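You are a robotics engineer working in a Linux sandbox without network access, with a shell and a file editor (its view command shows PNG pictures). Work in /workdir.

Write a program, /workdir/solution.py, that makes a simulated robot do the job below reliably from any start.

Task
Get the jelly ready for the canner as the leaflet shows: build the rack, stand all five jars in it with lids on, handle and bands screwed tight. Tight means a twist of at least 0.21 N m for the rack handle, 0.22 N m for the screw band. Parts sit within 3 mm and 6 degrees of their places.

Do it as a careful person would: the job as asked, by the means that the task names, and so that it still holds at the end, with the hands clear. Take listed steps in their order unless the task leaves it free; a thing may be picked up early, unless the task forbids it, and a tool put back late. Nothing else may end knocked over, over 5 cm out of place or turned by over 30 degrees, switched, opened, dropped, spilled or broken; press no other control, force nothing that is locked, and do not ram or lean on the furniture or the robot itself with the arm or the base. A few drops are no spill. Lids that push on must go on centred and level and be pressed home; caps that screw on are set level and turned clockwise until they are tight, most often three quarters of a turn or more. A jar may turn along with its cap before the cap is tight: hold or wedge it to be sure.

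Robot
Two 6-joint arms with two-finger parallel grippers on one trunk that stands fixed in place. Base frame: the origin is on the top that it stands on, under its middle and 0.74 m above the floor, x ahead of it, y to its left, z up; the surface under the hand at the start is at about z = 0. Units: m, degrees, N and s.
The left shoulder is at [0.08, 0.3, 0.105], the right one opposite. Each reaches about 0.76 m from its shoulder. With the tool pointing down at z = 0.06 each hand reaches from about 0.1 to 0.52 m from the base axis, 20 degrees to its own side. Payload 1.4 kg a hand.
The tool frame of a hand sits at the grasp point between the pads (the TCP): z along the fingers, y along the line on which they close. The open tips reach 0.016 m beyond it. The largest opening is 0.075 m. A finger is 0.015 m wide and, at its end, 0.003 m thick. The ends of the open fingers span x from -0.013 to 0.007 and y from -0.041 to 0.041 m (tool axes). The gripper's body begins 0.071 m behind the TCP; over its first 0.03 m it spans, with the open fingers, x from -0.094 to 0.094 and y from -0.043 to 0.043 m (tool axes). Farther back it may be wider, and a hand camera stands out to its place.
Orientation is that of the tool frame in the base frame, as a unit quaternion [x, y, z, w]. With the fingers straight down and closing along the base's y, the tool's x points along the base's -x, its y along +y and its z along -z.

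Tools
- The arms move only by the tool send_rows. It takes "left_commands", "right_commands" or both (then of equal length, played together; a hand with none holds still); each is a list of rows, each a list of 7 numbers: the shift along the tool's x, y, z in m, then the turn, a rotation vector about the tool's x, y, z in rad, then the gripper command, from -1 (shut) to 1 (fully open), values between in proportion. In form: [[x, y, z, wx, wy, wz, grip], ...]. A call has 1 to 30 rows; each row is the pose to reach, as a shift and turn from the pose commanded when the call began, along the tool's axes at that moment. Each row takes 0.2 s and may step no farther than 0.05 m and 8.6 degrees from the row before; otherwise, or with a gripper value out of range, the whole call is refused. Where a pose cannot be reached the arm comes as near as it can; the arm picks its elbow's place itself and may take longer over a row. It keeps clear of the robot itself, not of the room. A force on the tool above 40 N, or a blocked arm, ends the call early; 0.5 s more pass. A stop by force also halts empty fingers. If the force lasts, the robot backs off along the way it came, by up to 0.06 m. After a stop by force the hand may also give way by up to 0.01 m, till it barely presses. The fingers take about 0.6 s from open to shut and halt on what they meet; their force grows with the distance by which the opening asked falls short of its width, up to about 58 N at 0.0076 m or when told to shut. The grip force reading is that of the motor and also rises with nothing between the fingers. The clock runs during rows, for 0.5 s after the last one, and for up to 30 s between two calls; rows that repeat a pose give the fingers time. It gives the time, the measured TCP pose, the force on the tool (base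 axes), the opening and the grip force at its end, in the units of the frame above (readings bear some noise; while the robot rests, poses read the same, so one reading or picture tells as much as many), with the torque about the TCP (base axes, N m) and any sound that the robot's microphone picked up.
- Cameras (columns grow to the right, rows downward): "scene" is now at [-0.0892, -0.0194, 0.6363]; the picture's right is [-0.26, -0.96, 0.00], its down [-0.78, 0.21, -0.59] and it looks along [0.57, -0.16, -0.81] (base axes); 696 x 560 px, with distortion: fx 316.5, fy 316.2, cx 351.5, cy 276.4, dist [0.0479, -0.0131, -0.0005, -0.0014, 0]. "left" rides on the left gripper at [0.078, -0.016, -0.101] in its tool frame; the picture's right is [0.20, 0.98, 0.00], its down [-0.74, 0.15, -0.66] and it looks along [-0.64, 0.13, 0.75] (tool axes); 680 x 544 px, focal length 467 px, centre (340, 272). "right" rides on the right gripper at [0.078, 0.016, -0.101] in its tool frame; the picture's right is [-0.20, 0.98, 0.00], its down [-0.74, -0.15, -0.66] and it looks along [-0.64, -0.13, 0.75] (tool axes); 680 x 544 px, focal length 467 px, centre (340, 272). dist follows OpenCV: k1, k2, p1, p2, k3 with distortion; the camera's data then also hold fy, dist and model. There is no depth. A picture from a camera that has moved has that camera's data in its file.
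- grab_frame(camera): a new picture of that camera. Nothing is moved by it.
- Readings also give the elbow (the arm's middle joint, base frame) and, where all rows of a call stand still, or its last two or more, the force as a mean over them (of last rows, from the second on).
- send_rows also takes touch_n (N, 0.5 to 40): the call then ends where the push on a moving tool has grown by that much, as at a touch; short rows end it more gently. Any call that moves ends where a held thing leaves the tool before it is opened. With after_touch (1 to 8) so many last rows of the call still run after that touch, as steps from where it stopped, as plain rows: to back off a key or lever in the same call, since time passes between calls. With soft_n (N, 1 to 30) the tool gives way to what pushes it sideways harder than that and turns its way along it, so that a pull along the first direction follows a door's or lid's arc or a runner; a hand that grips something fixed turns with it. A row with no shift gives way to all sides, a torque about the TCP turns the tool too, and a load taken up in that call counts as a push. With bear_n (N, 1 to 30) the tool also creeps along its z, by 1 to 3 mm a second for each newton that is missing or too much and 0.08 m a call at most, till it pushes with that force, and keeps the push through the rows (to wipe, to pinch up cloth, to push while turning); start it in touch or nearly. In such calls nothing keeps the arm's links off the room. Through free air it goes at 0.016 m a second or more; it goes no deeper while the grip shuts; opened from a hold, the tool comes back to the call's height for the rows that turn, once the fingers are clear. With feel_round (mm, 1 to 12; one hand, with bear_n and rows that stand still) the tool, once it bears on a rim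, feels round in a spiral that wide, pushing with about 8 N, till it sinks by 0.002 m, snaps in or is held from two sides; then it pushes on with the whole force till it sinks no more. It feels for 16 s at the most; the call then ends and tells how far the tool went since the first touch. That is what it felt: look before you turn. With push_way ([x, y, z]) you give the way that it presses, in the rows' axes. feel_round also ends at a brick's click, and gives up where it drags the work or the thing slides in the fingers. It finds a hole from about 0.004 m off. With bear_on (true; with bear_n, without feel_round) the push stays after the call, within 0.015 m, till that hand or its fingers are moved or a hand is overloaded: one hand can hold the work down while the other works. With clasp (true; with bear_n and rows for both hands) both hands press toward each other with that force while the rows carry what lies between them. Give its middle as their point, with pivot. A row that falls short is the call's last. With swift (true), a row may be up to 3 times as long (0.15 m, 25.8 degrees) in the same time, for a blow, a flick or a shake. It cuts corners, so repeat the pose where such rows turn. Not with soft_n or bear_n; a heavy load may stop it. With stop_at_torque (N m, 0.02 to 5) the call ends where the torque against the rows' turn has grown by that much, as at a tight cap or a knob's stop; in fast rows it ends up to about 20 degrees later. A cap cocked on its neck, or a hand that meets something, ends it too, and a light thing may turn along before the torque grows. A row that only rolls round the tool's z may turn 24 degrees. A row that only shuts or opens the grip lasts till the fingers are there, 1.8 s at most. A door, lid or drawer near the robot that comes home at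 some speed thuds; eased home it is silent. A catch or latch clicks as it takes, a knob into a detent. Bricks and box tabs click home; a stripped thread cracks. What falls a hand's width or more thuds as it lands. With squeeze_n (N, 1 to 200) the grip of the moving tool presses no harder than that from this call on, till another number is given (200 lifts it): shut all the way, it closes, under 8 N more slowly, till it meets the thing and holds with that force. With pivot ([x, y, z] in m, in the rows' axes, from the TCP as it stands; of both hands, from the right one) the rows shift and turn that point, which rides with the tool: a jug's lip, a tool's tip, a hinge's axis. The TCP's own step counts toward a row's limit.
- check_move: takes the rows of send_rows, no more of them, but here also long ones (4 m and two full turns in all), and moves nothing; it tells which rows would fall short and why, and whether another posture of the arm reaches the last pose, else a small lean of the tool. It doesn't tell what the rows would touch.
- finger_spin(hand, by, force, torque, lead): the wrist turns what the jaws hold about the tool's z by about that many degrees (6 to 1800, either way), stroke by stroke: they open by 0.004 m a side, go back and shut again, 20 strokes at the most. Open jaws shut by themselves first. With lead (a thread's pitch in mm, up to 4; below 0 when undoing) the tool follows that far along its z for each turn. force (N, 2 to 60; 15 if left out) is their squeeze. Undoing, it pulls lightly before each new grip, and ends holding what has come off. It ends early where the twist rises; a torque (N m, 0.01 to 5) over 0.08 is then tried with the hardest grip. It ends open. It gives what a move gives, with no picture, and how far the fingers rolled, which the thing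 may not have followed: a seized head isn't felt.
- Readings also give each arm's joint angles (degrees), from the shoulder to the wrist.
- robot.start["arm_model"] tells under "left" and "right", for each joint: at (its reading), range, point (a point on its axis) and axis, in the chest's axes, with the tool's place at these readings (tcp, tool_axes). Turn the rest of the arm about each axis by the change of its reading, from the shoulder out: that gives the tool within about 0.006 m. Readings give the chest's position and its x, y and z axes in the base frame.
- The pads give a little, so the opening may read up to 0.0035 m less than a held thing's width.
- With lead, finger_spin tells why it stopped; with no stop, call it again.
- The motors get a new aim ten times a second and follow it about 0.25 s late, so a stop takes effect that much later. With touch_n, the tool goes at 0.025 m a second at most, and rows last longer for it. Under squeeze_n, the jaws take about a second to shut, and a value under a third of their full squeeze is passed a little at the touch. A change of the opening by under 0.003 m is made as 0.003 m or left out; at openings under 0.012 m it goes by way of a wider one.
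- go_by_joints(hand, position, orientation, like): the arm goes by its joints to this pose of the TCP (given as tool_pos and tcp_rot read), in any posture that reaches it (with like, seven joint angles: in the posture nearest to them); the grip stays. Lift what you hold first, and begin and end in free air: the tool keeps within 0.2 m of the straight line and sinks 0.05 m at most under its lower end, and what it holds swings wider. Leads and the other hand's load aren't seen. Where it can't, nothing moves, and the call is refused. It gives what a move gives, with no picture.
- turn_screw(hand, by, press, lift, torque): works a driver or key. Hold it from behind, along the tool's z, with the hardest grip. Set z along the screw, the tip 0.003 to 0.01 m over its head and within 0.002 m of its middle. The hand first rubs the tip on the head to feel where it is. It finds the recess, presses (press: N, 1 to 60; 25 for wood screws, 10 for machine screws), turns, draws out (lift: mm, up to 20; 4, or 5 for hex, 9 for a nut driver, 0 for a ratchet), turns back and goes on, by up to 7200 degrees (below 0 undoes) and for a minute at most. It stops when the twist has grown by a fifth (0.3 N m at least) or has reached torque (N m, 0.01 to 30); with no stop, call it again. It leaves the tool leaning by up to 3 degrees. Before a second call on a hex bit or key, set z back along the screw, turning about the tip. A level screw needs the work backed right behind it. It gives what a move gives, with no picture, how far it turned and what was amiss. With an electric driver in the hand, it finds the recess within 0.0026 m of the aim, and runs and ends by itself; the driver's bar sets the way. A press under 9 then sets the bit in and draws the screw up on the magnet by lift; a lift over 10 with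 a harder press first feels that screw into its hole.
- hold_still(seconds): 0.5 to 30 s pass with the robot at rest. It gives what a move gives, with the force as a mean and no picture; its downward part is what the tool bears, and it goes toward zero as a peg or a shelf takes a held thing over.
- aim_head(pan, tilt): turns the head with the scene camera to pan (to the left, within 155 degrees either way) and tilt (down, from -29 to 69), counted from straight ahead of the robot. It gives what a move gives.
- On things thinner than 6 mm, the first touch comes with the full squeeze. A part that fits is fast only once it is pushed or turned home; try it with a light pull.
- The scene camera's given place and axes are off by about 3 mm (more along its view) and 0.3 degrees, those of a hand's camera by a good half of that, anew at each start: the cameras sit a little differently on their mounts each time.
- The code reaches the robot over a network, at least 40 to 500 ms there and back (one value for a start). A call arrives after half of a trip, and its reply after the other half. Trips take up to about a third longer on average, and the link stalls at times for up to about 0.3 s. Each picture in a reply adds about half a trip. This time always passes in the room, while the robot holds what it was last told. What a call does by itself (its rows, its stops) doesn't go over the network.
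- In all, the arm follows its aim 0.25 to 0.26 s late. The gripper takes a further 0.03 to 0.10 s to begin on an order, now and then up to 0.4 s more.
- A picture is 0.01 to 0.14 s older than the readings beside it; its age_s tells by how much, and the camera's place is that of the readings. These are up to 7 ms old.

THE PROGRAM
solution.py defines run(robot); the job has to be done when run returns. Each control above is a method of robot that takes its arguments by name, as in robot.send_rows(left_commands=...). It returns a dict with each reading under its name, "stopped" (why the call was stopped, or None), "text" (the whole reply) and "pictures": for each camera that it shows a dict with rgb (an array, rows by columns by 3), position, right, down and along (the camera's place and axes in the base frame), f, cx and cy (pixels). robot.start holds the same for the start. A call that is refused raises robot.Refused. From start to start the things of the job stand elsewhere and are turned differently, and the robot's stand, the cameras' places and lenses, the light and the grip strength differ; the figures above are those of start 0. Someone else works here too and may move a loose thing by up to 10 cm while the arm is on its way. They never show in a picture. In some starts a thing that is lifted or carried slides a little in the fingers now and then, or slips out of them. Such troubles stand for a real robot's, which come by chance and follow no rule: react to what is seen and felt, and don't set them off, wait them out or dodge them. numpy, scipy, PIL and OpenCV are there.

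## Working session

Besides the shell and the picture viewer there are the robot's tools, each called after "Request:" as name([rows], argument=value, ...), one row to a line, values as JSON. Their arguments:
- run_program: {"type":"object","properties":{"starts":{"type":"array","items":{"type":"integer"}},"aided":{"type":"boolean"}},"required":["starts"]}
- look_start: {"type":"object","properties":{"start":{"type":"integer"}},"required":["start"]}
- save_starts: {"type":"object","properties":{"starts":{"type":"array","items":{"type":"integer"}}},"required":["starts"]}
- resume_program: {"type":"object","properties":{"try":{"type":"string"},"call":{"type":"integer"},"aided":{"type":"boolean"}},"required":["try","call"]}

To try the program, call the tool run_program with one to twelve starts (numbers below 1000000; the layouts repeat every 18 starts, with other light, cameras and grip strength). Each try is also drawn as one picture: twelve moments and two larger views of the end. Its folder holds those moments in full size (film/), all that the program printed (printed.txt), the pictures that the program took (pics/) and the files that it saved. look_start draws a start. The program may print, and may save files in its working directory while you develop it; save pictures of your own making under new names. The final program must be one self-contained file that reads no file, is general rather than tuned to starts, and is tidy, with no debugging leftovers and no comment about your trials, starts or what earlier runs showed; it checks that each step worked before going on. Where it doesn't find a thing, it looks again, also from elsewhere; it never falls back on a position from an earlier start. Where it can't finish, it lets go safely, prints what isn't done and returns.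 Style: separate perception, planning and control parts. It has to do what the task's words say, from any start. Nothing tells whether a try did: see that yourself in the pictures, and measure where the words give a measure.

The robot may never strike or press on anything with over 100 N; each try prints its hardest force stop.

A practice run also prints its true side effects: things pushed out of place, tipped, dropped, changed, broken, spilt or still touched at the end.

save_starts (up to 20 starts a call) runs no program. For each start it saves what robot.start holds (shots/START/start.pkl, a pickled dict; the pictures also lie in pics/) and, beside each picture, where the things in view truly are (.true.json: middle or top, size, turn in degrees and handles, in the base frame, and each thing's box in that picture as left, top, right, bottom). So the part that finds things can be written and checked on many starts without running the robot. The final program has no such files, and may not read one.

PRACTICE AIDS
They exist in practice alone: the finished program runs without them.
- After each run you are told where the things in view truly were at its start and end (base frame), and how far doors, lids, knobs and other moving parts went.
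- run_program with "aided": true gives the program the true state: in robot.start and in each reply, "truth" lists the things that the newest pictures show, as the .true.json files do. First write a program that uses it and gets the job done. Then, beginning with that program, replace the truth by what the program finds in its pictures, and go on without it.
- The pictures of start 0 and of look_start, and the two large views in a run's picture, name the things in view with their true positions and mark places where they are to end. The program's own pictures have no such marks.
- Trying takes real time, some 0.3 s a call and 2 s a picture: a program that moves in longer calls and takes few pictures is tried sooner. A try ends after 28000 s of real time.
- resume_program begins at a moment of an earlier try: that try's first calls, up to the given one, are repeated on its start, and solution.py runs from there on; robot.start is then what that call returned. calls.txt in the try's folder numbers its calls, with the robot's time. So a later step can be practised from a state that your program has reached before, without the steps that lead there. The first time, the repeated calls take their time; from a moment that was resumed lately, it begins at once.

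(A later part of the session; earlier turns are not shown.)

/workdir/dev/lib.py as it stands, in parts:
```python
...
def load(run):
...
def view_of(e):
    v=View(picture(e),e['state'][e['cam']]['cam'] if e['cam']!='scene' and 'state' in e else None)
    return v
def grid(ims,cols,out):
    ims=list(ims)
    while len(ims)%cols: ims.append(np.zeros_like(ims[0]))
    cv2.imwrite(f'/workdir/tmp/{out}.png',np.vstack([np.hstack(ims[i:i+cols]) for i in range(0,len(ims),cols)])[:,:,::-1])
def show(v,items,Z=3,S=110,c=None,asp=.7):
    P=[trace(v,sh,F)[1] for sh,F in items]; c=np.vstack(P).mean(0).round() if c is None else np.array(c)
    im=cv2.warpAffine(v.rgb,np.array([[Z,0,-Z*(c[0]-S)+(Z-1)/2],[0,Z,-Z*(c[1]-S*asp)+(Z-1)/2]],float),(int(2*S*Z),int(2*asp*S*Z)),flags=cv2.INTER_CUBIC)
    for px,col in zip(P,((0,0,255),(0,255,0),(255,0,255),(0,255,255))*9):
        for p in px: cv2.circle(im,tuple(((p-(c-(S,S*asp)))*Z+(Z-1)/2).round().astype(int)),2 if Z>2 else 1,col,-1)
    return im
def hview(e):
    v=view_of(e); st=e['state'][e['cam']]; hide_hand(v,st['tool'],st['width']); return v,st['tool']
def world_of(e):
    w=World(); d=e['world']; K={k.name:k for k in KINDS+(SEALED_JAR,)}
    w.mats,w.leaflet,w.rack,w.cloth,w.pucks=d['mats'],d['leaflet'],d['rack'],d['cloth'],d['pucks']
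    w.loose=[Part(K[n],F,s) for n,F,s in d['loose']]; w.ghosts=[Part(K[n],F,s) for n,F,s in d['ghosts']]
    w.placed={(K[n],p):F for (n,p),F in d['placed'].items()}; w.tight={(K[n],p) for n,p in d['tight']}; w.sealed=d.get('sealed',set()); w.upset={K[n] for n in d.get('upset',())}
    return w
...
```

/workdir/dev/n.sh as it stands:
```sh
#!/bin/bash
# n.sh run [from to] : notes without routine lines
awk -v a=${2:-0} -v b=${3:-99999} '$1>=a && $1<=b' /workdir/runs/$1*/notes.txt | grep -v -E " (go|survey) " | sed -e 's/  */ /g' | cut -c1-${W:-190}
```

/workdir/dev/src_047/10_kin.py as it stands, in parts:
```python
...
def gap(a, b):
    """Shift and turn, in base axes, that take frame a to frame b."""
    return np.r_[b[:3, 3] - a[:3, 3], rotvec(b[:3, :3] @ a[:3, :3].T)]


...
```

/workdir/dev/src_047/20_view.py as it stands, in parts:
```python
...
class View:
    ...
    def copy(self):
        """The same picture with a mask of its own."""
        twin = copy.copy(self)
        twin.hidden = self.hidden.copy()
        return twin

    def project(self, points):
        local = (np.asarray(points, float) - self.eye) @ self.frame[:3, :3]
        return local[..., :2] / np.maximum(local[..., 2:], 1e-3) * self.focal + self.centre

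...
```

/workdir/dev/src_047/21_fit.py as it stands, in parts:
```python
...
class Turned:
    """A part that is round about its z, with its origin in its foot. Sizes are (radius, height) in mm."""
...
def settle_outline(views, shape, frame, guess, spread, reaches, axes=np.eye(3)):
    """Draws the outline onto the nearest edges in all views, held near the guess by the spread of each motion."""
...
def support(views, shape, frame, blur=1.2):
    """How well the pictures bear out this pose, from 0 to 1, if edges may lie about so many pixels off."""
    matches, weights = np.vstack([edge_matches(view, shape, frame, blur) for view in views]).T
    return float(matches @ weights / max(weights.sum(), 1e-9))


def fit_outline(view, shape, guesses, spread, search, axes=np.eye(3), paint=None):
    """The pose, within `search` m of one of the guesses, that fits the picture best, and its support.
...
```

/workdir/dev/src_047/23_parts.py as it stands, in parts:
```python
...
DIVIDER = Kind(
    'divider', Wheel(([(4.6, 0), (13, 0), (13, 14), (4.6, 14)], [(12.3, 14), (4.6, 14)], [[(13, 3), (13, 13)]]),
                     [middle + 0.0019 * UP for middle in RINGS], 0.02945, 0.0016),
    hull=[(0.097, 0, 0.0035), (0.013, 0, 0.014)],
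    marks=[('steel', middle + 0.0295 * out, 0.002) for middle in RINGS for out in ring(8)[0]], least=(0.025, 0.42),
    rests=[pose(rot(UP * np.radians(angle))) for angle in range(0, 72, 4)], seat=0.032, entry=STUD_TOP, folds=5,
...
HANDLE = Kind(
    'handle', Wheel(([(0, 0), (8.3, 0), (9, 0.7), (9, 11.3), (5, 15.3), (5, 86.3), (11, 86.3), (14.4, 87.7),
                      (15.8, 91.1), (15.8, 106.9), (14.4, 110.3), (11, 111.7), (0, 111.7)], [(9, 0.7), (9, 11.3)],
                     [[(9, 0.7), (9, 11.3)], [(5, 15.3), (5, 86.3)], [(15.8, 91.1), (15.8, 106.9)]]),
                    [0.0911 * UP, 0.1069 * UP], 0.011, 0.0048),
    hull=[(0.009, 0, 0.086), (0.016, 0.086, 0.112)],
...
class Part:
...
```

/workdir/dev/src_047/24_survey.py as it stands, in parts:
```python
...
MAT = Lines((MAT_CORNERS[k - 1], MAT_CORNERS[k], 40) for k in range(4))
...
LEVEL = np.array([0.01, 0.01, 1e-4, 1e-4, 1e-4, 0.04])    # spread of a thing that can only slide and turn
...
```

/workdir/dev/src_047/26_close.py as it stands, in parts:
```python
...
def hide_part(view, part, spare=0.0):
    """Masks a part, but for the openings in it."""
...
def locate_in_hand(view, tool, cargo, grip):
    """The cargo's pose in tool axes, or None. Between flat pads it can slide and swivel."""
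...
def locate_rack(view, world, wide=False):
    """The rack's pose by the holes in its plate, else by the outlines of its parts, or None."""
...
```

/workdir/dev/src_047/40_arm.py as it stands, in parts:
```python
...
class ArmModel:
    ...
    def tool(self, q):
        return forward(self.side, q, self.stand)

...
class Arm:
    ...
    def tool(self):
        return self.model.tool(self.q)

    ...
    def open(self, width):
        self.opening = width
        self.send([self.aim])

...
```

View /workdir/tmp/o.png

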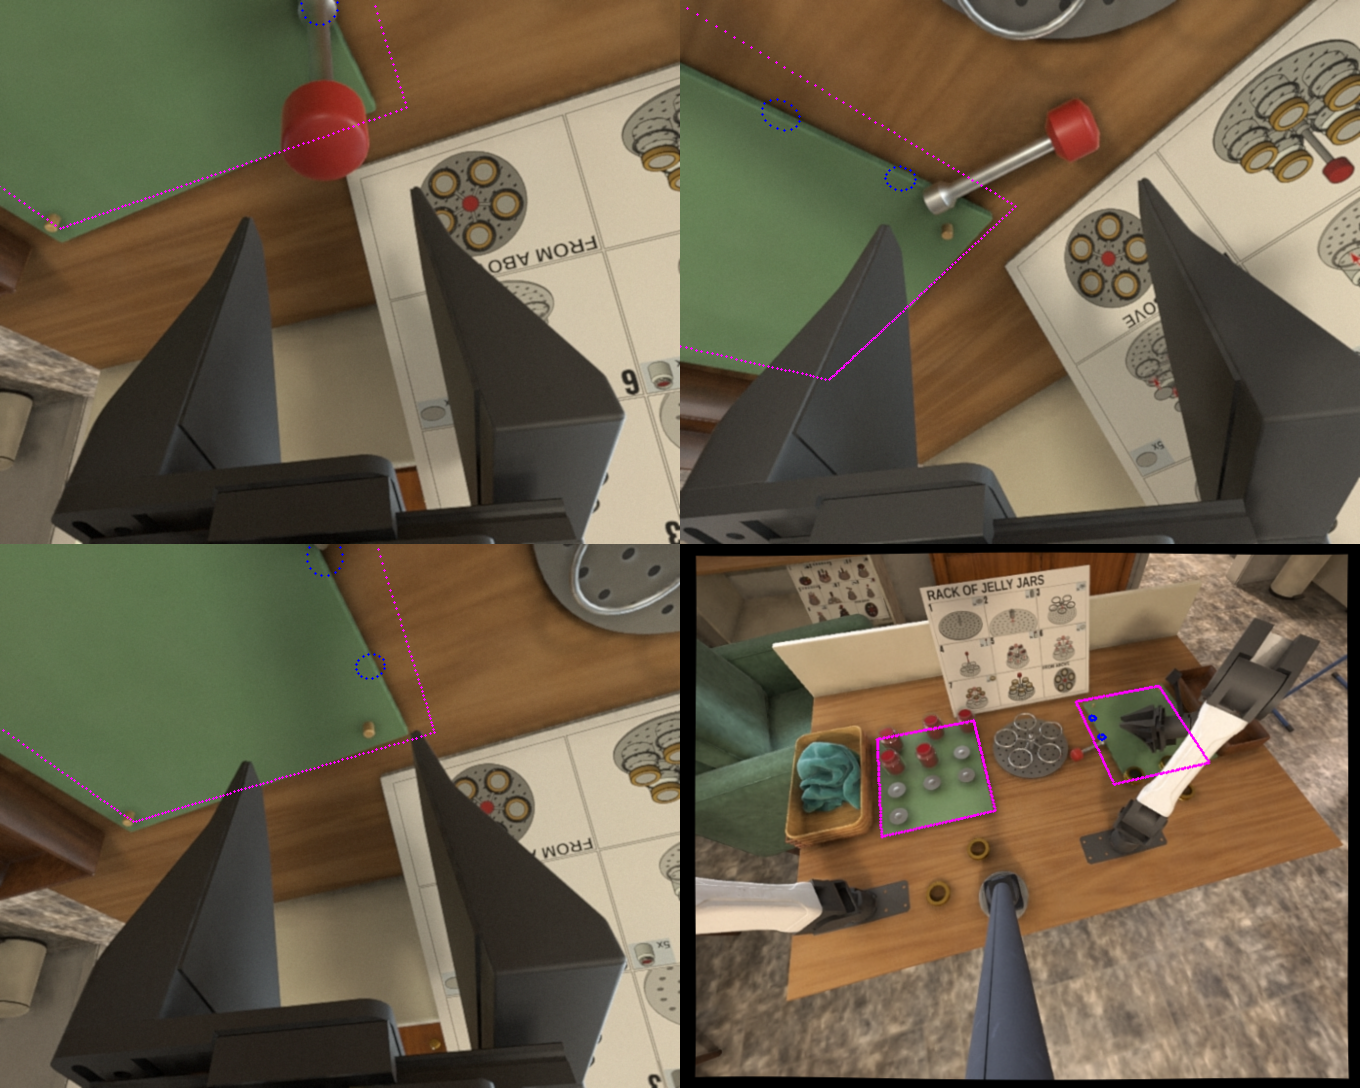

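```bash
cd /workdir && cat > tmp/mats.py <<'EOF'
exec(open('/workdir/dev/lib.py').read())
ims=[]
for run in sorted(glob.glob('/workdir/runs/047*')):
    run=run.split('/')[-1]; log,P=load(run)
    e=P[1]; v=view_of(e); w=world_of(P[20]); out=[]
    if run.endswith('129'): print([t['name'] for t in e['truth']])
    hv=[hview(x)[0] for x in P[18:140:3] if x['cam']!='scene' and x['state'][x['cam']]['values'].any()]
    for m in sorted(w.mats,key=lambda m:m[1,3]):
        f=settle_outline(hv,MAT,m,m,LEVEL*(3,3,1,1,1,1),(40,30,20,12,8,5,4))
        out.append('%s fit %.2f hand-fit %.2f->%.2f'%(np.round(gap(m,f)[[0,1,5]]*(1e3,1e3,57),1),support([v],MAT,m),support(hv,MAT,m,4),support(hv,MAT,f,4)))
    print(run,*out,np.round([m[:2,3]*1e3 for m in w.mats]).tolist())
    if run[-3:] in('136','134'):
        for m in w.mats: ims.append(show(v,[(MAT,m)],4,85))
grid(ims,2,'o')
EOF
python3 tmp/mats.py
```

```text
['canning rack plate', 'rack spacer', 'jar divider', 'small jelly jar', 'flat jar lid', 'small jelly jar', 'flat jar lid', 'small jelly jar', 'flat jar lid', 'small jelly jar', 'flat jar lid', 'small jelly jar', 'flat jar lid', 'rack handle', 'screw band', 'screw band']
047_start129 [2.7 6.7 0.6] fit 0.91 hand-fit 0.68->0.73 [ 2.4  0.2 -0. ] fit 0.82 hand-fit 0.65->0.72 [[359.0, -129.0], [360.0, 465.0]]
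047_start130 [ 0.3 -6.5  1.2] fit 0.76 hand-fit 0.64->0.80 [ 0.1  1.3 -0.1] fit 0.69 hand-fit 0.66->0.68 [[362.0, -415.0], [366.0, 147.0]]
047_start132 [-2.1  1.5  0.2] fit 0.76 hand-fit 0.68->0.81 [-5.8 -3.8  0.4] fit 0.77 hand-fit 0.40->0.65 [[369.0, 169.0], [365.0, -427.0]]
047_start134 [ 7.1 -2.   0.4] fit 0.62 hand-fit 0.55->0.85 [9.1 4.8 0.3] fit 0.48 hand-fit 0.44->0.78 [[354.0, 557.0], [359.0, -35.0]]
047_start135 [-5.3 -9.1  0.1] fit 0.81 hand-fit 0.46->0.86 [-3.9 -6.1 -0.1] fit 0.79 hand-fit 0.48->0.81 [[365.0, -415.0], [366.0, 174.0]]
047_start136 [  4.5 -26.3   3.8] fit 0.82 hand-fit 0.33->0.79 [ 3.9  5.2 -0.3] fit 0.69 hand-fit 0.66->0.69 [[351.0, -472.0], [355.0, 111.0]]
047_start140 [ 1.4 -7.3  0.7] fit 0.77 hand-fit 0.68->0.84 [-1.7  2.2  0.4] fit 0.70 hand-fit 0.69->0.78 [[358.0, -418.0], [362.0, 165.0]]
047_start141 [-0.8  3.   0.1] fit 0.92 hand-fit 0.81->0.81 [-1.5  2.  -0.1] fit 0.75 hand-fit 0.59->0.65 [[361.0, -226.0], [363.0, 367.0]]
047_start142 [ 5.1 -2.6  0.8] fit 0.70 hand-fit 0.60->0.83 [0.7 0.7 0.1] fit 0.70 hand-fit 0.77->0.79 [[356.0, -122.0], [358.0, 465.0]]
047_start143 [5.3 0.6 0.1] fit 0.90 hand-fit 0.68->0.77 [-0.2  5.3  0. ] fit 0.71 hand-fit 0.64->0.73 [[355.0, -427.0], [358.0, 159.0]]
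047_start144 [-0.8  0.5  0.7] fit 0.84 hand-fit 0.64->0.65 [ 4.2 -1.6 -0.6] fit 0.75 hand-fit 0.52->0.70 [[357.0, -471.0], [356.0, 117.0]]
047_start145 [ 2.2 -4.8  0.5] fit 0.86 hand-fit 0.63->0.77 [-1.7  1.  -0.2] fit 0.69 hand-fit 0.66->0.74 [[359.0, -124.0], [362.0, 465.0]]
```

View /workdir/tmp/o.png

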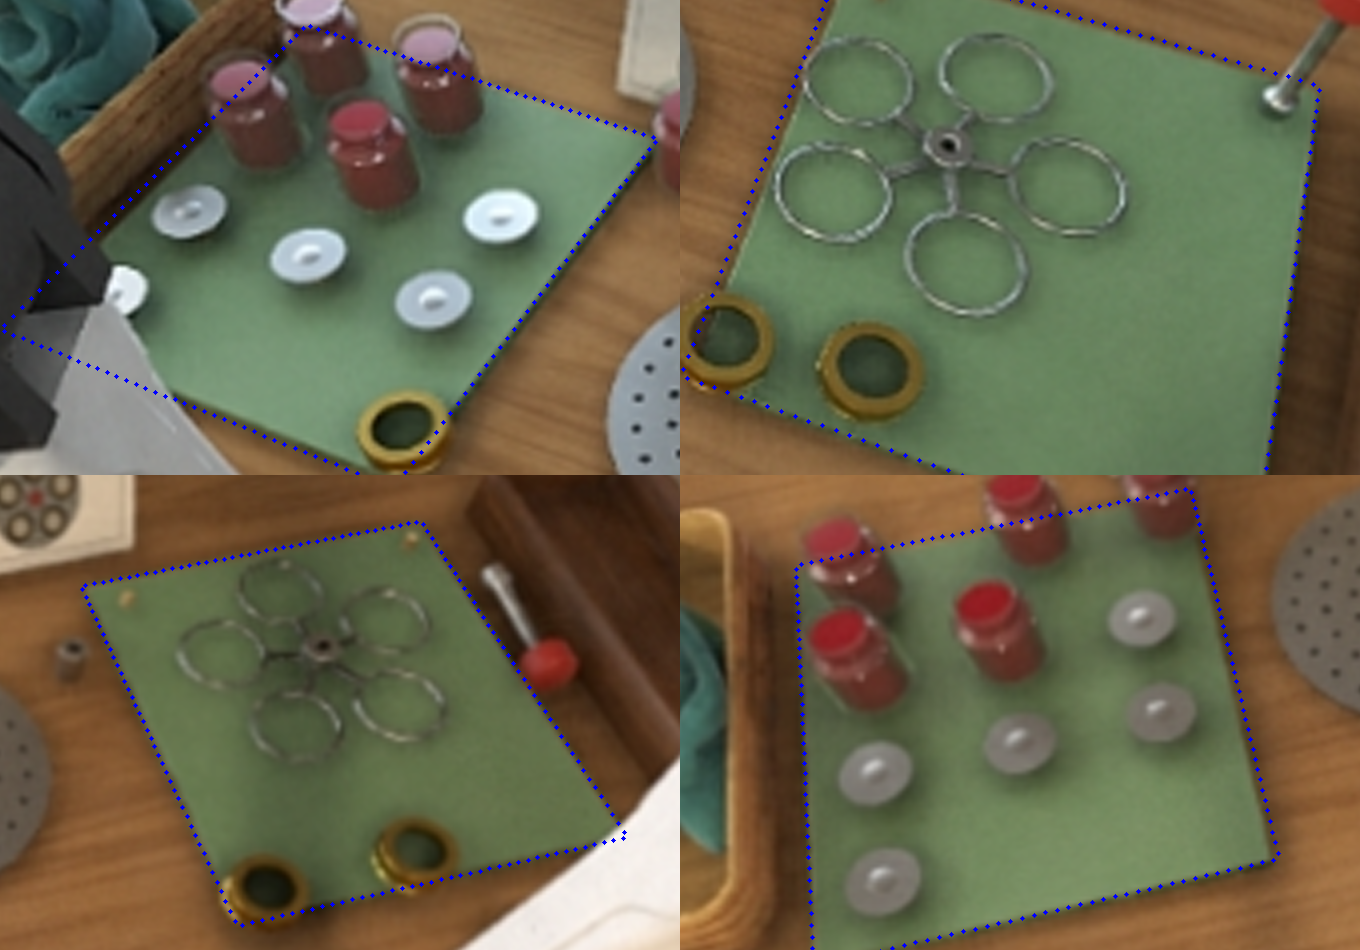

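```bash
cd /workdir && cat > tmp/mats.py <<'EOF'
exec(open('/workdir/dev/lib.py').read())
for run in sorted(glob.glob('/workdir/runs/04[67]*')):
    run=run.split('/')[-1]; log,P=load(run)
    w=world_of(P[20]); out=[]; last=np.zeros((2,3))
    for e in P[1:]:
        if e['cam']!='scene' or e['npic']>260: continue
        v=view_of(e); cur=last.copy()
        for k,m in enumerate(sorted(w.mats,key=lambda m:m[1,3])):
            f,fit=fit_outline(v,MAT,[m],LEVEL*(3,3,1,1,1,2),0.04)
            if fit>0.55: cur[k]=gap(m,f)[[0,1,5]]*(1e3,1e3,57)
        if np.abs(cur-last)[:,:2].max()>6: out.append('p%d %s'%(e['npic'],cur.round().astype(int).tolist())); last=cur
    print(run,*out)
EOF
python3 tmp/mats.py; W=150 dev/n.sh 047_start136 60 260
```

```text
046_start128
046_start129
046_start130 p125 [[-2, 7, 1], [-3, 2, 0]] p126 [[-1, -1, 0], [-1, -3, 0]] p146 [[-3, 7, 1], [-3, 2, 0]] p147 [[-1, -2, 0], [-1, -3, 0]] p165 [[-2, 7, 1], [-3, 2, 0]] p166 [[-1, -1, 1], [-1, -3, 0]] p206 [[1, 2, 1], [0, 5, 0]]
046_start131 p93 [[0, 0, 0], [0, 30, 0]] p103 [[0, 0, 0], [0, -4, 0]]
046_start132 p43 [[34, -1, 1], [0, 0, 0]] p52 [[-1, 0, 0], [0, 0, 0]]
046_start133
046_start134 p140 [[-6, 0, 0], [3, -1, 0]] p141 [[1, 1, 0], [6, 2, 0]] p153 [[0, 0, 0], [4, -7, 0]]
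046_start135 p97 [[-8, 8, 0], [-4, -2, 0]] p99 [[0, 3, 0], [0, 0, 0]]
046_start136
046_start137
046_start138
046_start139 p1 [[6, 0, 0], [0, 0, 0]] p66 [[-4, 2, 0], [-8, 1, 0]] p67 [[7, -2, 0], [-8, 1, 0]] p93 [[6, 0, 0], [0, 0, 0]] p97 [[-4, 2, 0], [-8, 1, 0]] p98 [[7, -2, 0], [-8, 1, 0]] p140 [[1, 1, 0], [0, 0, 0]] p142 [[8, 1, 0], [0, 0, 0]] p148 [[1, 1, 0], [0, 0, 0]] p180 [[7, 0, 0], [0, 0, 0]] p195 [[1, 1, 0], [0, 7, 0]] p210 [[1, 1, 0], [0, 0, 0]]
047_start129
047_start130
047_start132
047_start134 p85 [[0, 0, 0], [4, -6, 0]] p111 [[-2, 0, 0], [-2, -1, 0]] p112 [[1, 1, 0], [6, 2, 0]] p141 [[1, -1, 0], [0, -7, 0]] p142 [[-2, 0, 0], [-2, -1, 0]] p170 [[0, -1, 0], [0, -7, 0]] p171 [[-2, 0, 0], [-2, -1, 0]] p172 [[1, 1, 0], [6, 2, 0]] p197 [[1, -1, 0], [0, -7, 0]] p198 [[-2, 0, 0], [-2, -1, 0]] p199 [[1, 1, 0], [6, 2, 0]] p225 [[1, -1, 0], [0, -7, 0]] p226 [[-2, 0, 0], [-2, -1, 0]]
047_start135
047_start136 p35 [[0, -24, 4], [0, 0, 0]]
047_start140
047_start141
047_start142
047_start143
047_start144
047_start145
 88 #37 p15 calibrated errors=[0.78 0.43 0.14 0.44 0.46 0.32 0.71 0.72 0.35 0.16 0.18 0.20 0.17 0.37] moved=[4.2 1.6] T[pla +1,-0 z0 y-93 t0]
 105 #44 p19 HOP spacer right grip0 lean-0 from (431,-306,0.0 t0) to 0 (381,-161,6.0 t0) cost 0.7 q[ -1 34 -8 -26 0 -1]
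 114 #46 p20 locate spacer fit=0.69 (436,-304,1.0 t0) moved=(4.3 2.7 1.0|0.3 0.1 -0.0) T[spa +3,-0 z0 y128 t0]
 117 #48 p21 locate spacer fit=0.78 (436,-304,2.0 t0) moved=(-0.1 -0.4 1.0|0.4 0.1 -0.0) T[spa +3,-0 z0 y128 t0]
 122 #50 p21 shut width=19.00 miss=(-0.5 0.2 1.0|0.1 0.2 0.1) moved=(0.0 0.3 -1.5|0.1 -0.1 0.2)
 129 #54 p22 in hand spacer fit=0.75 moved=(-0.2 0.3 0.4|-0.3 -0.4 -0.0)
 129 #54 p22 plate n=42 moved=(-0.0 0.0 0.5|0.0 -0.0 0.0)
 129 #54 p22 aim miss=(-0.0 -0.5 -0.0|-0.8 0.3 -0.1)
 133 #56 p22 trim n=2 miss=[-0.23 -0.05]
 136 #57 p22 lowered sunk=6.49 off=[-0.98 -0.67] T[spa +1,-0 z45 y150 t1]
 141 #59 p22 slid above=1.32
 145 #63 p23 plate n=47 moved=(-1.2 -1.0 -0.1|0.1 0.3 -0.1)
 145 #63 p23 racked fit=0.53 moved=(0.6 0.4 0.2|0.0 0.1 -0.0)
 145 #63 p23 SEATED spacer place=0 off=(-0.7 0.0 0.2|-0.1 -0.1 -0.0) T[spa +3,+1 z6 y150 t0] T[pla +3,+1 z0 y-93 t0]
 145 #64 p24 HOP divider right grip0 lean-0 from (390,-470,8.0 t0) to 0 (379,-162,32.0 t0) cost 0.7 q[-28 34 -8 -26 0 8]
 153 #67 p25 locate divider fit=0.75 (395,-474,9.0 t0) moved=(4.8 -3.5 1.0|0.3 0.2 -0.4) T[div +11,-1 z8 y-90 t0]
 156 #69 p26 locate divider fit=0.76 (397,-474,9.3 t0) moved=(1.5 -0.2 0.3|0.0 -0.1 0.1) T[div +9,-1 z8 y-90 t0]
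 162 #71 p26 shut width=25.00 miss=(-0.3 -0.2 1.6|0.0 -0.1 0.1) moved=(0.1 -0.2 -0.9|0.0 -0.0 -0.1)
 170 #75 p27 in hand divider fit=0.72 moved=(-0.1 0.2 0.3|-0.0 0.0 0.2)
 170 #75 p27 plate n=33 moved=(1.1 0.8 0.7|-0.0 -0.0 0.0)
 170 #75 p27 aim miss=(1.2 -0.4 -0.0|-0.2 0.2 0.2)
 179 #79 p27 trim n=4 miss=[0.18 0.07]
 182 #80 p27 lowered sunk=9.57 off=[-0.43 -0.78] T[div +4,+6 z40 y-20 t1]
 185 #82 p27 slid above=0.54
 190 #86 p28 plate n=35 moved=(-0.2 -2.2 0.4|-0.1 0.1 -0.1)
 190 #86 p28 racked fit=0.74 moved=(0.2 0.8 1.7|-0.0 -0.0 0.2)
 190 #86 p28 SEATED divider place=0 off=(-0.6 -0.6 1.7|0.0 0.0 0.2) T[div +4,+9 z32 y-21 t0] T[pla +2,+2 z0 y-93 t0]
 190 #87 p29 HOP handle right grip1 lean-60 from (437,-633,10.4 t86) to None (220,-137,0.0 t0) cost 12.0 q[-48 32 -3 -49 -17 -38]
 206 #89 p30 locate handle fit=0.60 (441,-637,8.8 t85) moved=(4.0 -4.7 -1.6|0.1 0.9 -1.6) T[han +4,-0 z-13 y-91 t85]
 210 #91 p31 locate handle fit=0.65 (440,-637,8.8 t85) moved=(-0.6 0.4 -0.1|0.1 0.6 -0.0) T[han +5,-0 z-13 y-91 t85]
 215 #93 p31 shut width=8.60 miss=(-0.5 -0.2 0.4|-0.1 -0.1 -0.1) moved=(1.2 -1.3 0.3|-0.2 -0.1 -0.0)
 228 #97 p32 in hand handle fit=0.32 moved=(-5.5 -1.2 -3.5|0.8 -4.9 1.5)
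 228 #97 p32 in hand handle fit=0.62 moved=(-10.1 -0.0 -6.3|0.0 -10.4 0.1)
 234 #99 p32 set down (229,-136,7.1 t1) T[han +12,+2 z7 y-135 t10]
 238 #103 p33 HOP handle right grip0 lean10 from (220,-137,0.0 t0) to 0 (380,-163,46.0 t0) cost 0.2 q[ 46 -9 27 -28 -1 -4]
 250 #108 p34 locate handle fit=0.22 (233,-120,1.0 t0) moved=(12.9 17.4 1.0|-0.3 -0.3 -0.0) T[han -12,-25 z-14 y-155 t86]
 250 #108 p34 SETBACK the handle is not where it was take:2392 < install:2826 < attempt:3007
```

```bash
cd /workdir && W=150 dev/n.sh 047_start130 190 720 | grep -E "HOP|SETBACK|beneath|SEATED|turned on|lowered|TIGHT" | cut -c1-150 | head -60
```

```text
 191 #91 p27 lowered sunk=11.43 off=[-0.64 -1.46] T[div -1,+4 z38 y-17 t1]
 198 #97 p28 SEATED divider place=0 off=(0.9 -0.2 1.0|0.2 0.2 0.4) T[div -0,+7 z32 y-18 t0] T[pla -2,+1 z0 y-90 t0]
 198 #98 p29 HOP handle right grip1 lean-60 from (466,-540,15.6 t84) to None (265,-230,0.0 t0) cost 9.2 q[-37 25 5 -50 -15 -35]
 248 #115 p33 HOP handle right grip0 lean10 from (265,-230,0.0 t0) to 0 (358,-133,46.0 t0) cost 0.1 q[ 19 -12 29 -28 0 -1]
 270 #126 p36 beneath off=(0.9 -0.2 1.1|-0.1 0.1 0.5)
 282 #131 p36 lowered sunk=3.27 off=[-1.08 -0.16] T[han -4,-1 z53 y147 t1]
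 286 #134 p37 turned on foot=[3.1 1.1 -3.5] T[han -0,-1 z53 y77 t1]
 294 #140 p39 beneath off=(0.3 0.3 1.1|-0.4 -0.2 -1.0)
 300 #141 p39 lowered sunk=3.96 off=[-1.12 -0.73] T[han -4,-3 z53 y146 t1]
 304 #144 p40 turned on foot=[1.8 2.5 -3.7] T[han -0,+1 z53 y76 t1]
 311 #148 p41 beneath off=(0.4 0.3 1.1|-0.2 0.0 -1.2)
 317 #150 p41 lowered sunk=3.93 off=[-2.2 -0.9] T[han -5,-4 z53 y146 t0]
 321 #153 p42 turned on foot=[-0.8 1.2 -3.9] T[han -3,+0 z53 y76 t0]
 328 #157 p43 beneath off=(0.3 0.4 0.7|-0.3 -0.1 -1.0)
 340 #162 p43 lowered sunk=5.22 off=[-0.57 0.05] T[han -3,-4 z51 y147 t0]
 344 #165 p44 turned on foot=[1.1 -1.1 -6.0] T[han -3,-4 z51 y77 t0]
 351 #169 p45 beneath off=(0.4 0.3 1.1|-0.3 0.0 -1.2)
 366 #176 p45 lowered sunk=4.07 off=[-1.34 -0.73] T[han -6,-3 z53 y147 t0]
 370 #179 p46 turned on foot=[1.0 -1.0 -5.4] T[han -3,-2 z51 y78 t0]
 376 #183 p47 beneath off=(0.5 0.4 0.8|-0.3 -0.0 -1.1)
 387 #187 p47 lowered sunk=4.11 off=[-1.57 -0.15] T[han -4,-5 z53 y147 t0]
 391 #190 p48 turned on foot=[-0.9 2.0 -3.7] T[han -4,+1 z53 y77 t0]
 398 #194 p49 beneath off=(0.4 0.5 1.0|-0.3 -0.0 -1.0)
 416 #203 p49 lowered sunk=4.03 off=[-1.26 -0.30] T[han -5,-5 z53 y147 t1]
 420 #206 p50 turned on foot=[-4.9 2.0 -4.0] T[han -7,+2 z53 y77 t0]
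 427 #210 p51 beneath off=(0.4 0.5 1.3|-0.4 -0.0 -1.0)
 446 #220 p51 lowered sunk=4.56 off=[-1.34 -0.24] T[han -4,-4 z53 y146 t0]
 451 #223 p52 turned on foot=[-2.1 2.1 -3.8] T[han -6,+1 z53 y77 t1]
 488 #241 p56 HOP handle right grip0 lean15 from (430,-305,8.0 t0) to 0 (357,-132,46.0 t0) cost 0.2 q[ -1 17 -2 -30 0 -1]
 507 #253 p60 beneath off=(0.6 0.9 0.9|-0.3 -0.1 -0.9)
 523 #260 p60 lowered sunk=3.21 off=[-1.58 -1.26] T[han -4,-3 z53 y147 t1]
 527 #263 p61 turned on foot=[1.3 2.3 -2.7] T[han -2,+1 z53 y77 t1]
 536 #269 p63 beneath off=(0.6 0.1 1.0|-0.1 0.3 -11.2)
 539 #271 p64 beneath off=(0.6 0.5 0.5|-0.2 0.1 -11.1)
 539 #271 p64 SETBACK the divider doesn't sit well offer:2576 < put_in:2593 < install:2834 < attempt:3007
 570 #286 p68 HOP divider right grip0 lean-0 from (355,-130,32.0 t0) to 0 (356,-131,32.0 t0) cost 1.4 q[ 30 26 -1 -25 0 -3]
 601 #302 p71 lowered sunk=9.76 off=[-0.35 -1.63] T[div -8,-5 z39 y112 t2]
 608 #308 p72 SEATED divider place=0 off=(-0.7 0.3 0.2|-0.1 0.3 -0.0) T[div -7,-4 z32 y113 t0] T[pla -2,+0 z0 y41 t0]
 608 #309 p73 HOP handle right grip0 lean20 from (430,-305,8.0 t0) to 0 (355,-132,46.0 t0) cost 0.4 q[ -1 12 4 -37 0 -1]
 633 #325 p78 beneath off=(-0.4 0.6 0.9|-0.3 0.1 -0.0)
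 648 #332 p78 lowered sunk=1.95 off=[-0.84 0.22] T[han -4,-1 z52 y145 t2]
 652 #335 p79 turned on foot=[4.1 2.1 0.4] T[han +1,-2 z52 y76 t2]
 660 #341 p81 beneath off=(1.3 -1.4 1.3|-0.3 0.1 0.5)
 674 #347 p81 lowered sunk=2.14 off=[-1.56 0.32] T[han -2,-2 z52 y146 t2]
 678 #350 p82 turned on foot=[1.5 4.2 -1.0] T[han +2,+0 z52 y77 t2]
 686 #356 p84 beneath off=(-0.9 -0.9 0.7|-0.1 -0.1 22.7)
 690 #358 p85 beneath off=(-0.1 1.0 1.2|-0.3 0.0 21.9)
 690 #358 p85 SETBACK the divider doesn't sit well offer:2576 < put_in:2593 < install:2834 < attempt:3007
```

```bash
cd /workdir && W=150 dev/n.sh 047_start132 190 1200 | grep -E "HOP|SETBACK|beneath|SEATED|turned on|lowered|TIGHT" | cut -c1-130 | head -90
```

```text
 224 #93 p31 lowered sunk=7.17 off=[-0.44 -1.26] T[spa -5,+1 z46 y-66 t1]
 232 #99 p32 SEATED spacer place=0 off=(-0.3 0.3 -0.4|0.1 0.1 -0.0) T[spa -4,+2 z6 y-66 t0] T[pla -4,+2 z0 y3 t0]
 232 #100 p33 HOP divider right grip0 lean-0 from (405,-428,8.0 t0) to 0 (388,-144,32.0 t0) cost 0.7 q[-19 33 -7 -27 0 -8]
 262 #117 p37 lowered sunk=9.28 off=[-0.73 0.13] T[div +2,+4 z40 y-70 t1]
 269 #123 p38 SEATED divider place=0 off=(0.1 -0.5 1.1|-0.0 0.1 -0.1) T[div +4,+2 z32 y-69 t0] T[pla -3,+0 z0 y3 t0]
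 269 #124 p39 HOP handle right grip1 lean105 from (436,-571,8.0 t86) to None (175,-133,16.0 t90) cost 16.9 q[-33 50 -34 -32 -10 -3
 317 #143 p44 HOP handle right grip0 lean75 from (175,-133,16.0 t90) to None (415,-377,8.0 t0) cost 9.0 q[ 72 31 5 -21 5 -18]
 357 #159 p48 HOP handle right grip0 lean15 from (415,-377,8.0 t0) to 0 (387,-142,46.0 t0) cost 0.2 q[-12 16 0 -30 -1 -2]
 376 #170 p51 beneath off=(-0.1 -0.6 1.3|-0.0 -0.1 0.0)
 384 #173 p51 lowered sunk=3.07 off=[-1.77 -0.67] T[han -6,+1 z53 y-176 t0]
 388 #176 p52 turned on foot=[1.2 2.7 -2.1] T[han -3,+4 z53 y114 t0]
 394 #180 p53 beneath off=(0.1 -0.1 1.2|0.1 -0.1 22.4)
 396 #182 p54 beneath off=(-0.3 0.1 1.2|-0.0 -0.1 22.5)
 396 #182 p54 SETBACK the divider doesn't sit well offer:2576 < put_in:2593 < install:2834 < attempt:3007
 427 #197 p58 HOP divider right grip0 lean0 from (387,-141,32.0 t0) to 0 (388,-143,32.0 t0) cost 1.4 q[ 25 31 -9 -22 0 5]
 459 #215 p61 lowered sunk=9.85 off=[-1.37 0.30] T[div +1,+4 z39 y-48 t2]
 466 #221 p62 SEATED divider place=0 off=(-0.0 -0.8 0.0|-0.5 0.0 -0.5) T[div +2,+5 z32 y-47 t0] T[pla -3,+1 z0 y26 t0]
 466 #222 p63 HOP handle right grip0 lean20 from (310,-257,0.0 t0) to 0 (386,-143,46.0 t0) cost 0.4 q[ 10 -13 31 -38 0 0]
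 485 #234 p67 beneath off=(-0.5 -0.4 1.1|-0.2 -0.1 -0.6)
 498 #240 p67 lowered sunk=1.32 off=[-1.38 -0.33] T[han -4,+0 z52 y176 t2]
 501 #243 p68 turned on foot=[1.5 2.2 -1.5] T[han -3,+2 z52 y106 t2]
 507 #247 p69 beneath off=(-0.9 0.2 1.2|-0.1 -0.3 -0.8)
 522 #255 p69 lowered sunk=1.23 off=[-1.54 -0.37] T[han -6,-1 z52 y177 t2]
 526 #258 p70 turned on foot=[-0.09 1.99 -1.99] T[han -5,+4 z52 y108 t1]
 534 #264 p72 beneath off=(-0.3 0.8 1.2|-0.1 -0.0 -23.9)
 537 #266 p73 beneath off=(-1.1 1.0 1.5|-0.1 -0.1 -23.7)
 537 #266 p73 SETBACK the divider doesn't sit well offer:2576 < put_in:2593 < install:2834 < attempt:3007
 568 #280 p77 HOP divider right grip0 lean0 from (388,-142,32.0 t0) to 0 (388,-143,32.0 t0) cost 1.4 q[ 25 32 -9 -22 0 5]
 604 #301 p81 lowered sunk=10.75 off=[-1.16 -0.46] T[div -6,+7 z38 y7 t1]
 610 #307 p82 SEATED divider place=0 off=(0.0 -0.4 -0.1|0.0 0.0 0.2) T[div -3,+6 z32 y6 t0] T[pla -2,+0 z0 y75 t0]
 610 #308 p83 HOP handle right grip0 lean15 from (250,-227,0.0 t0) to 0 (386,-141,46.0 t0) cost 1.4 q[ 21 -20 35 -31 0 1]
 628 #318 p86 beneath off=(-0.2 0.6 -0.2|-0.1 0.0 0.7)
 636 #321 p86 lowered sunk=3.14 off=[-0.37 0.09] T[han -6,+2 z53 y174 t1]
 640 #324 p87 turned on foot=[-0.0 4.3 -2.8] T[han -3,+6 z53 y104 t1]
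 646 #328 p88 beneath off=(-0.1 0.0 1.2|-0.2 -0.0 1.7)
 660 #335 p88 lowered sunk=2.69 off=[-0.97 -0.49] T[han -6,+1 z53 y172 t1]
 663 #338 p89 turned on foot=[1.5 3.2 -2.8] T[han -2,+5 z53 y103 t1]
 669 #342 p90 beneath off=(-0.6 -0.1 1.3|-0.0 -0.2 1.7)
 682 #348 p90 lowered sunk=2.63 off=[-1.47 -1.37] T[han -6,-1 z53 y175 t1]
 685 #351 p91 turned on foot=[-2.3 3.4 -2.7] T[han -5,+5 z53 y105 t1]
 692 #355 p92 beneath off=(-0.6 -0.3 0.4|-0.2 0.1 2.0)
 708 #364 p92 lowered sunk=4.18 off=[0.03 -0.05] T[han -5,-0 z51 y172 t0]
 712 #367 p93 turned on foot=[0.7 -1.3 -5.6] T[han -5,-0 z51 y103 t0]
 719 #373 p95 beneath off=(-1.2 -0.3 1.3|-0.0 -0.2 2.3)
 737 #383 p95 lowered sunk=4.23 off=[-0.33 -0.80] T[han -7,-1 z52 y173 t1]
 741 #386 p96 turned on foot=[-0.9 3.0 -4.4] T[han -6,+5 z52 y104 t1]
 749 #392 p98 beneath off=(-1.3 -0.5 1.2|-0.1 -0.1 3.0)
 756 #395 p98 lowered sunk=4.08 off=[-1.81 -0.48] T[han -8,-0 z52 y173 t1]
 760 #398 p99 turned on foot=[0.6 -2.3 -6.7] T[han -7,+1 z51 y102 t0]
 766 #402 p100 beneath off=(-1.2 -0.5 1.4|-0.1 -0.1 2.9)
 784 #412 p100 lowered sunk=4.24 off=[-0.54 -1.09] T[han -9,+0 z52 y173 t1]
 788 #415 p101 turned on foot=[-3.8 1.8 -4.5] T[han -8,+5 z53 y103 t1]
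 794 #419 p102 beneath off=(-1.2 -0.4 1.0|-0.2 -0.0 3.1)
 808 #426 p102 lowered sunk=4.27 off=[-1.84 -1.07] T[han -9,-1 z52 y172 t1]
 812 #429 p103 turned on foot=[-0.0 -2.1 -6.4] T[han -8,+1 z51 y102 t0]
 848 #447 p107 HOP handle right grip0 lean20 from (310,-2,0.0 t0) to 0 (383,-141,46.0 t0) cost 1.6 q[ 50 17 1 -37 0 0]
 865 #458 p110 beneath off=(-1.4 -0.6 1.7|-0.2 -0.1 4.3)
 868 #460 p111 beneath off=(-2.1 -0.5 1.4|-0.0 -0.1 4.4)
 868 #460 p111 SETBACK the divider doesn't sit well offer:2576 < put_in:2593 < install:2834 < attempt:3007
 900 #475 p115 HOP divider right grip0 lean0 from (383,-140,32.0 t0) to 0 (383,-140,32.0 t0) cost 1.4 q[ 26 31 -8 -23 0 2]
 931 #493 p119 lowered sunk=9.95 off=[-1.46 -0.61] T[div -5,+7 z38 y4 t2]
 938 #499 p120 SEATED divider place=0 off=(-0.3 0.4 1.1|-0.1 0.1 0.7) T[div -3,+7 z32 y3 t0] T[pla -2,+0 z0 y74 t0]
 938 #500 p121 HOP handle right grip0 lean15 from (250,-227,0.0 t0) to 0 (381,-140,46.0 t0) cost 2.6 q[ 21 -20 35 -31 0 1]
 958 #512 p125 beneath off=(-0.3 0.2 1.5|-0.1 0.0 0.9)
 975 #521 p125 lowered sunk=4.72 off=[-1.13 -0.82] T[han -5,-1 z53 y-176 t1]
 979 #524 p126 turned on foot=[1.1 3.3 -3.2] T[han -4,+3 z53 y114 t1]
 985 #528 p127 beneath off=(-0.4 0.2 1.4|-0.2 -0.1 30.1)
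 988 #530 p128 beneath off=(-0.9 0.2 1.1|-0.2 -0.2 30.1)
 988 #530 p128 SETBACK the divider doesn't sit well offer:2576 < put_in:2593 < install:2834 < attempt:3007
 1018 #545 p132 HOP divider right grip0 lean0 from (383,-135,32.0 t0) to 0 (384,-136,32.0 t0) cost 1.4 q[ 27 31 -9 -22 0 0]
 1045 #559 p135 lowered sunk=7.88 off=[-0.53 -0.47] T[div -7,+5 z41 y32 t1]
 1051 #565 p136 SEATED divider place=0 off=(-0.4 0.4 1.1|0.0 0.2 -0.2) T[div -6,+6 z32 y32 t0] T[pla -3,+1 z0 y104 t0]
 1051 #566 p137 HOP handle right grip0 lean20 from (310,-257,0.0 t0) to 0 (382,-137,46.0 t0) cost 2.8 q[ 10 -13 31 -38 0 0]
 1071 #578 p141 beneath off=(-0.9 0.8 1.2|-0.1 -0.2 -0.1)
 1082 #583 p141 lowered sunk=2.44 off=[-2.8 -0.5] T[han -4,+0 z51 y-179 t0]
 1086 #586 p142 turned on foot=[-0.56 0.36 -0.73] T[han -4,+0 z51 y112 t0]
 1089 #590 p143 SEATED handle place=0 off=(-0.3 -1.6 1.7|0.1 -0.1 0.0) T[han -4,+0 z51 y112 t0] T[pla -4,+0 z0 y104 t0]
```

```bash
cd /workdir && cat > tmp/hs.py <<'EOF'
exec(open('/workdir/dev/lib.py').read())
log,P=load('047_start130')
print([t for t in P[36]['truth'] if 'handle' in t['name'] or 'plate' in t['name']])
ims=[]
for n in (36,37,44):
    e=P[n]; v,tool=hview(e); w=world_of(e); st=e['state'][e['cam']]
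    held=locate_in_hand(v,tool,Part(HANDLE,st['cargo'][1]),HANDLE.grips[0]); H=tool@held
    v2=v.copy(); hide_part(v2,Part(HANDLE,H)); R=locate_rack(v2,w)
    ims.append(show(v,[(HANDLE.shape,H),(DIVIDER.shape,R@w.placed[DIVIDER,0])],2,170))
    ims.append(show(v,[(HANDLE.shape,H),(Turned([(0,0),(4,0),(4,53),(0,53)],[(4,53),(4,46)]),R)],8,42.5,v.project(H[:3,3]).round()))
grid(ims,2,'o')
EOF
python3 tmp/hs.py; for f in runs/04[467]*/notes.txt; do echo -n "$(basename $(dirname $f) | sed s/_start/:/) $(grep -c 'turned on' $f); "; done
```

```text
[{'name': 'canning rack plate', 'centre': [0.356, -0.132, 0.026], 'size': [0.208, 0.208, 0.053], 'yaw': -90.0, 'tilt': 0, 'foot_top_z': [0.0, 0.053]}, {'name': 'rack handle', 'centre': [0.354, -0.135, 0.127], 'size': [0.032, 0.032, 0.112], 'yaw': 150.0, 'tilt': 3, 'foot_top_z': [0.07, 0.183]}]
044:112 1; 044:113 2; 044:114 1; 044:115 3; 044:116 1; 044:117 1; 044:118 1; 044:119 1; 044:120 1; 044:121 11; 044:123 3; 044:127 7; 046:128 4; 046:129 0; 046:130 1; 046:131 1; 046:132 2; 046:133 1; 046:134 7; 046:135 1; 046:136 0; 046:137 1; 046:138 1; 046:139 13; 047:129 1; 047:130 12; 047:132 13; 047:134 1; 047:135 1; 047:136 0; 047:140 1; 047:141 6; 047:142 1; 047:143 3; 047:144 1; 047:145 1; 
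```

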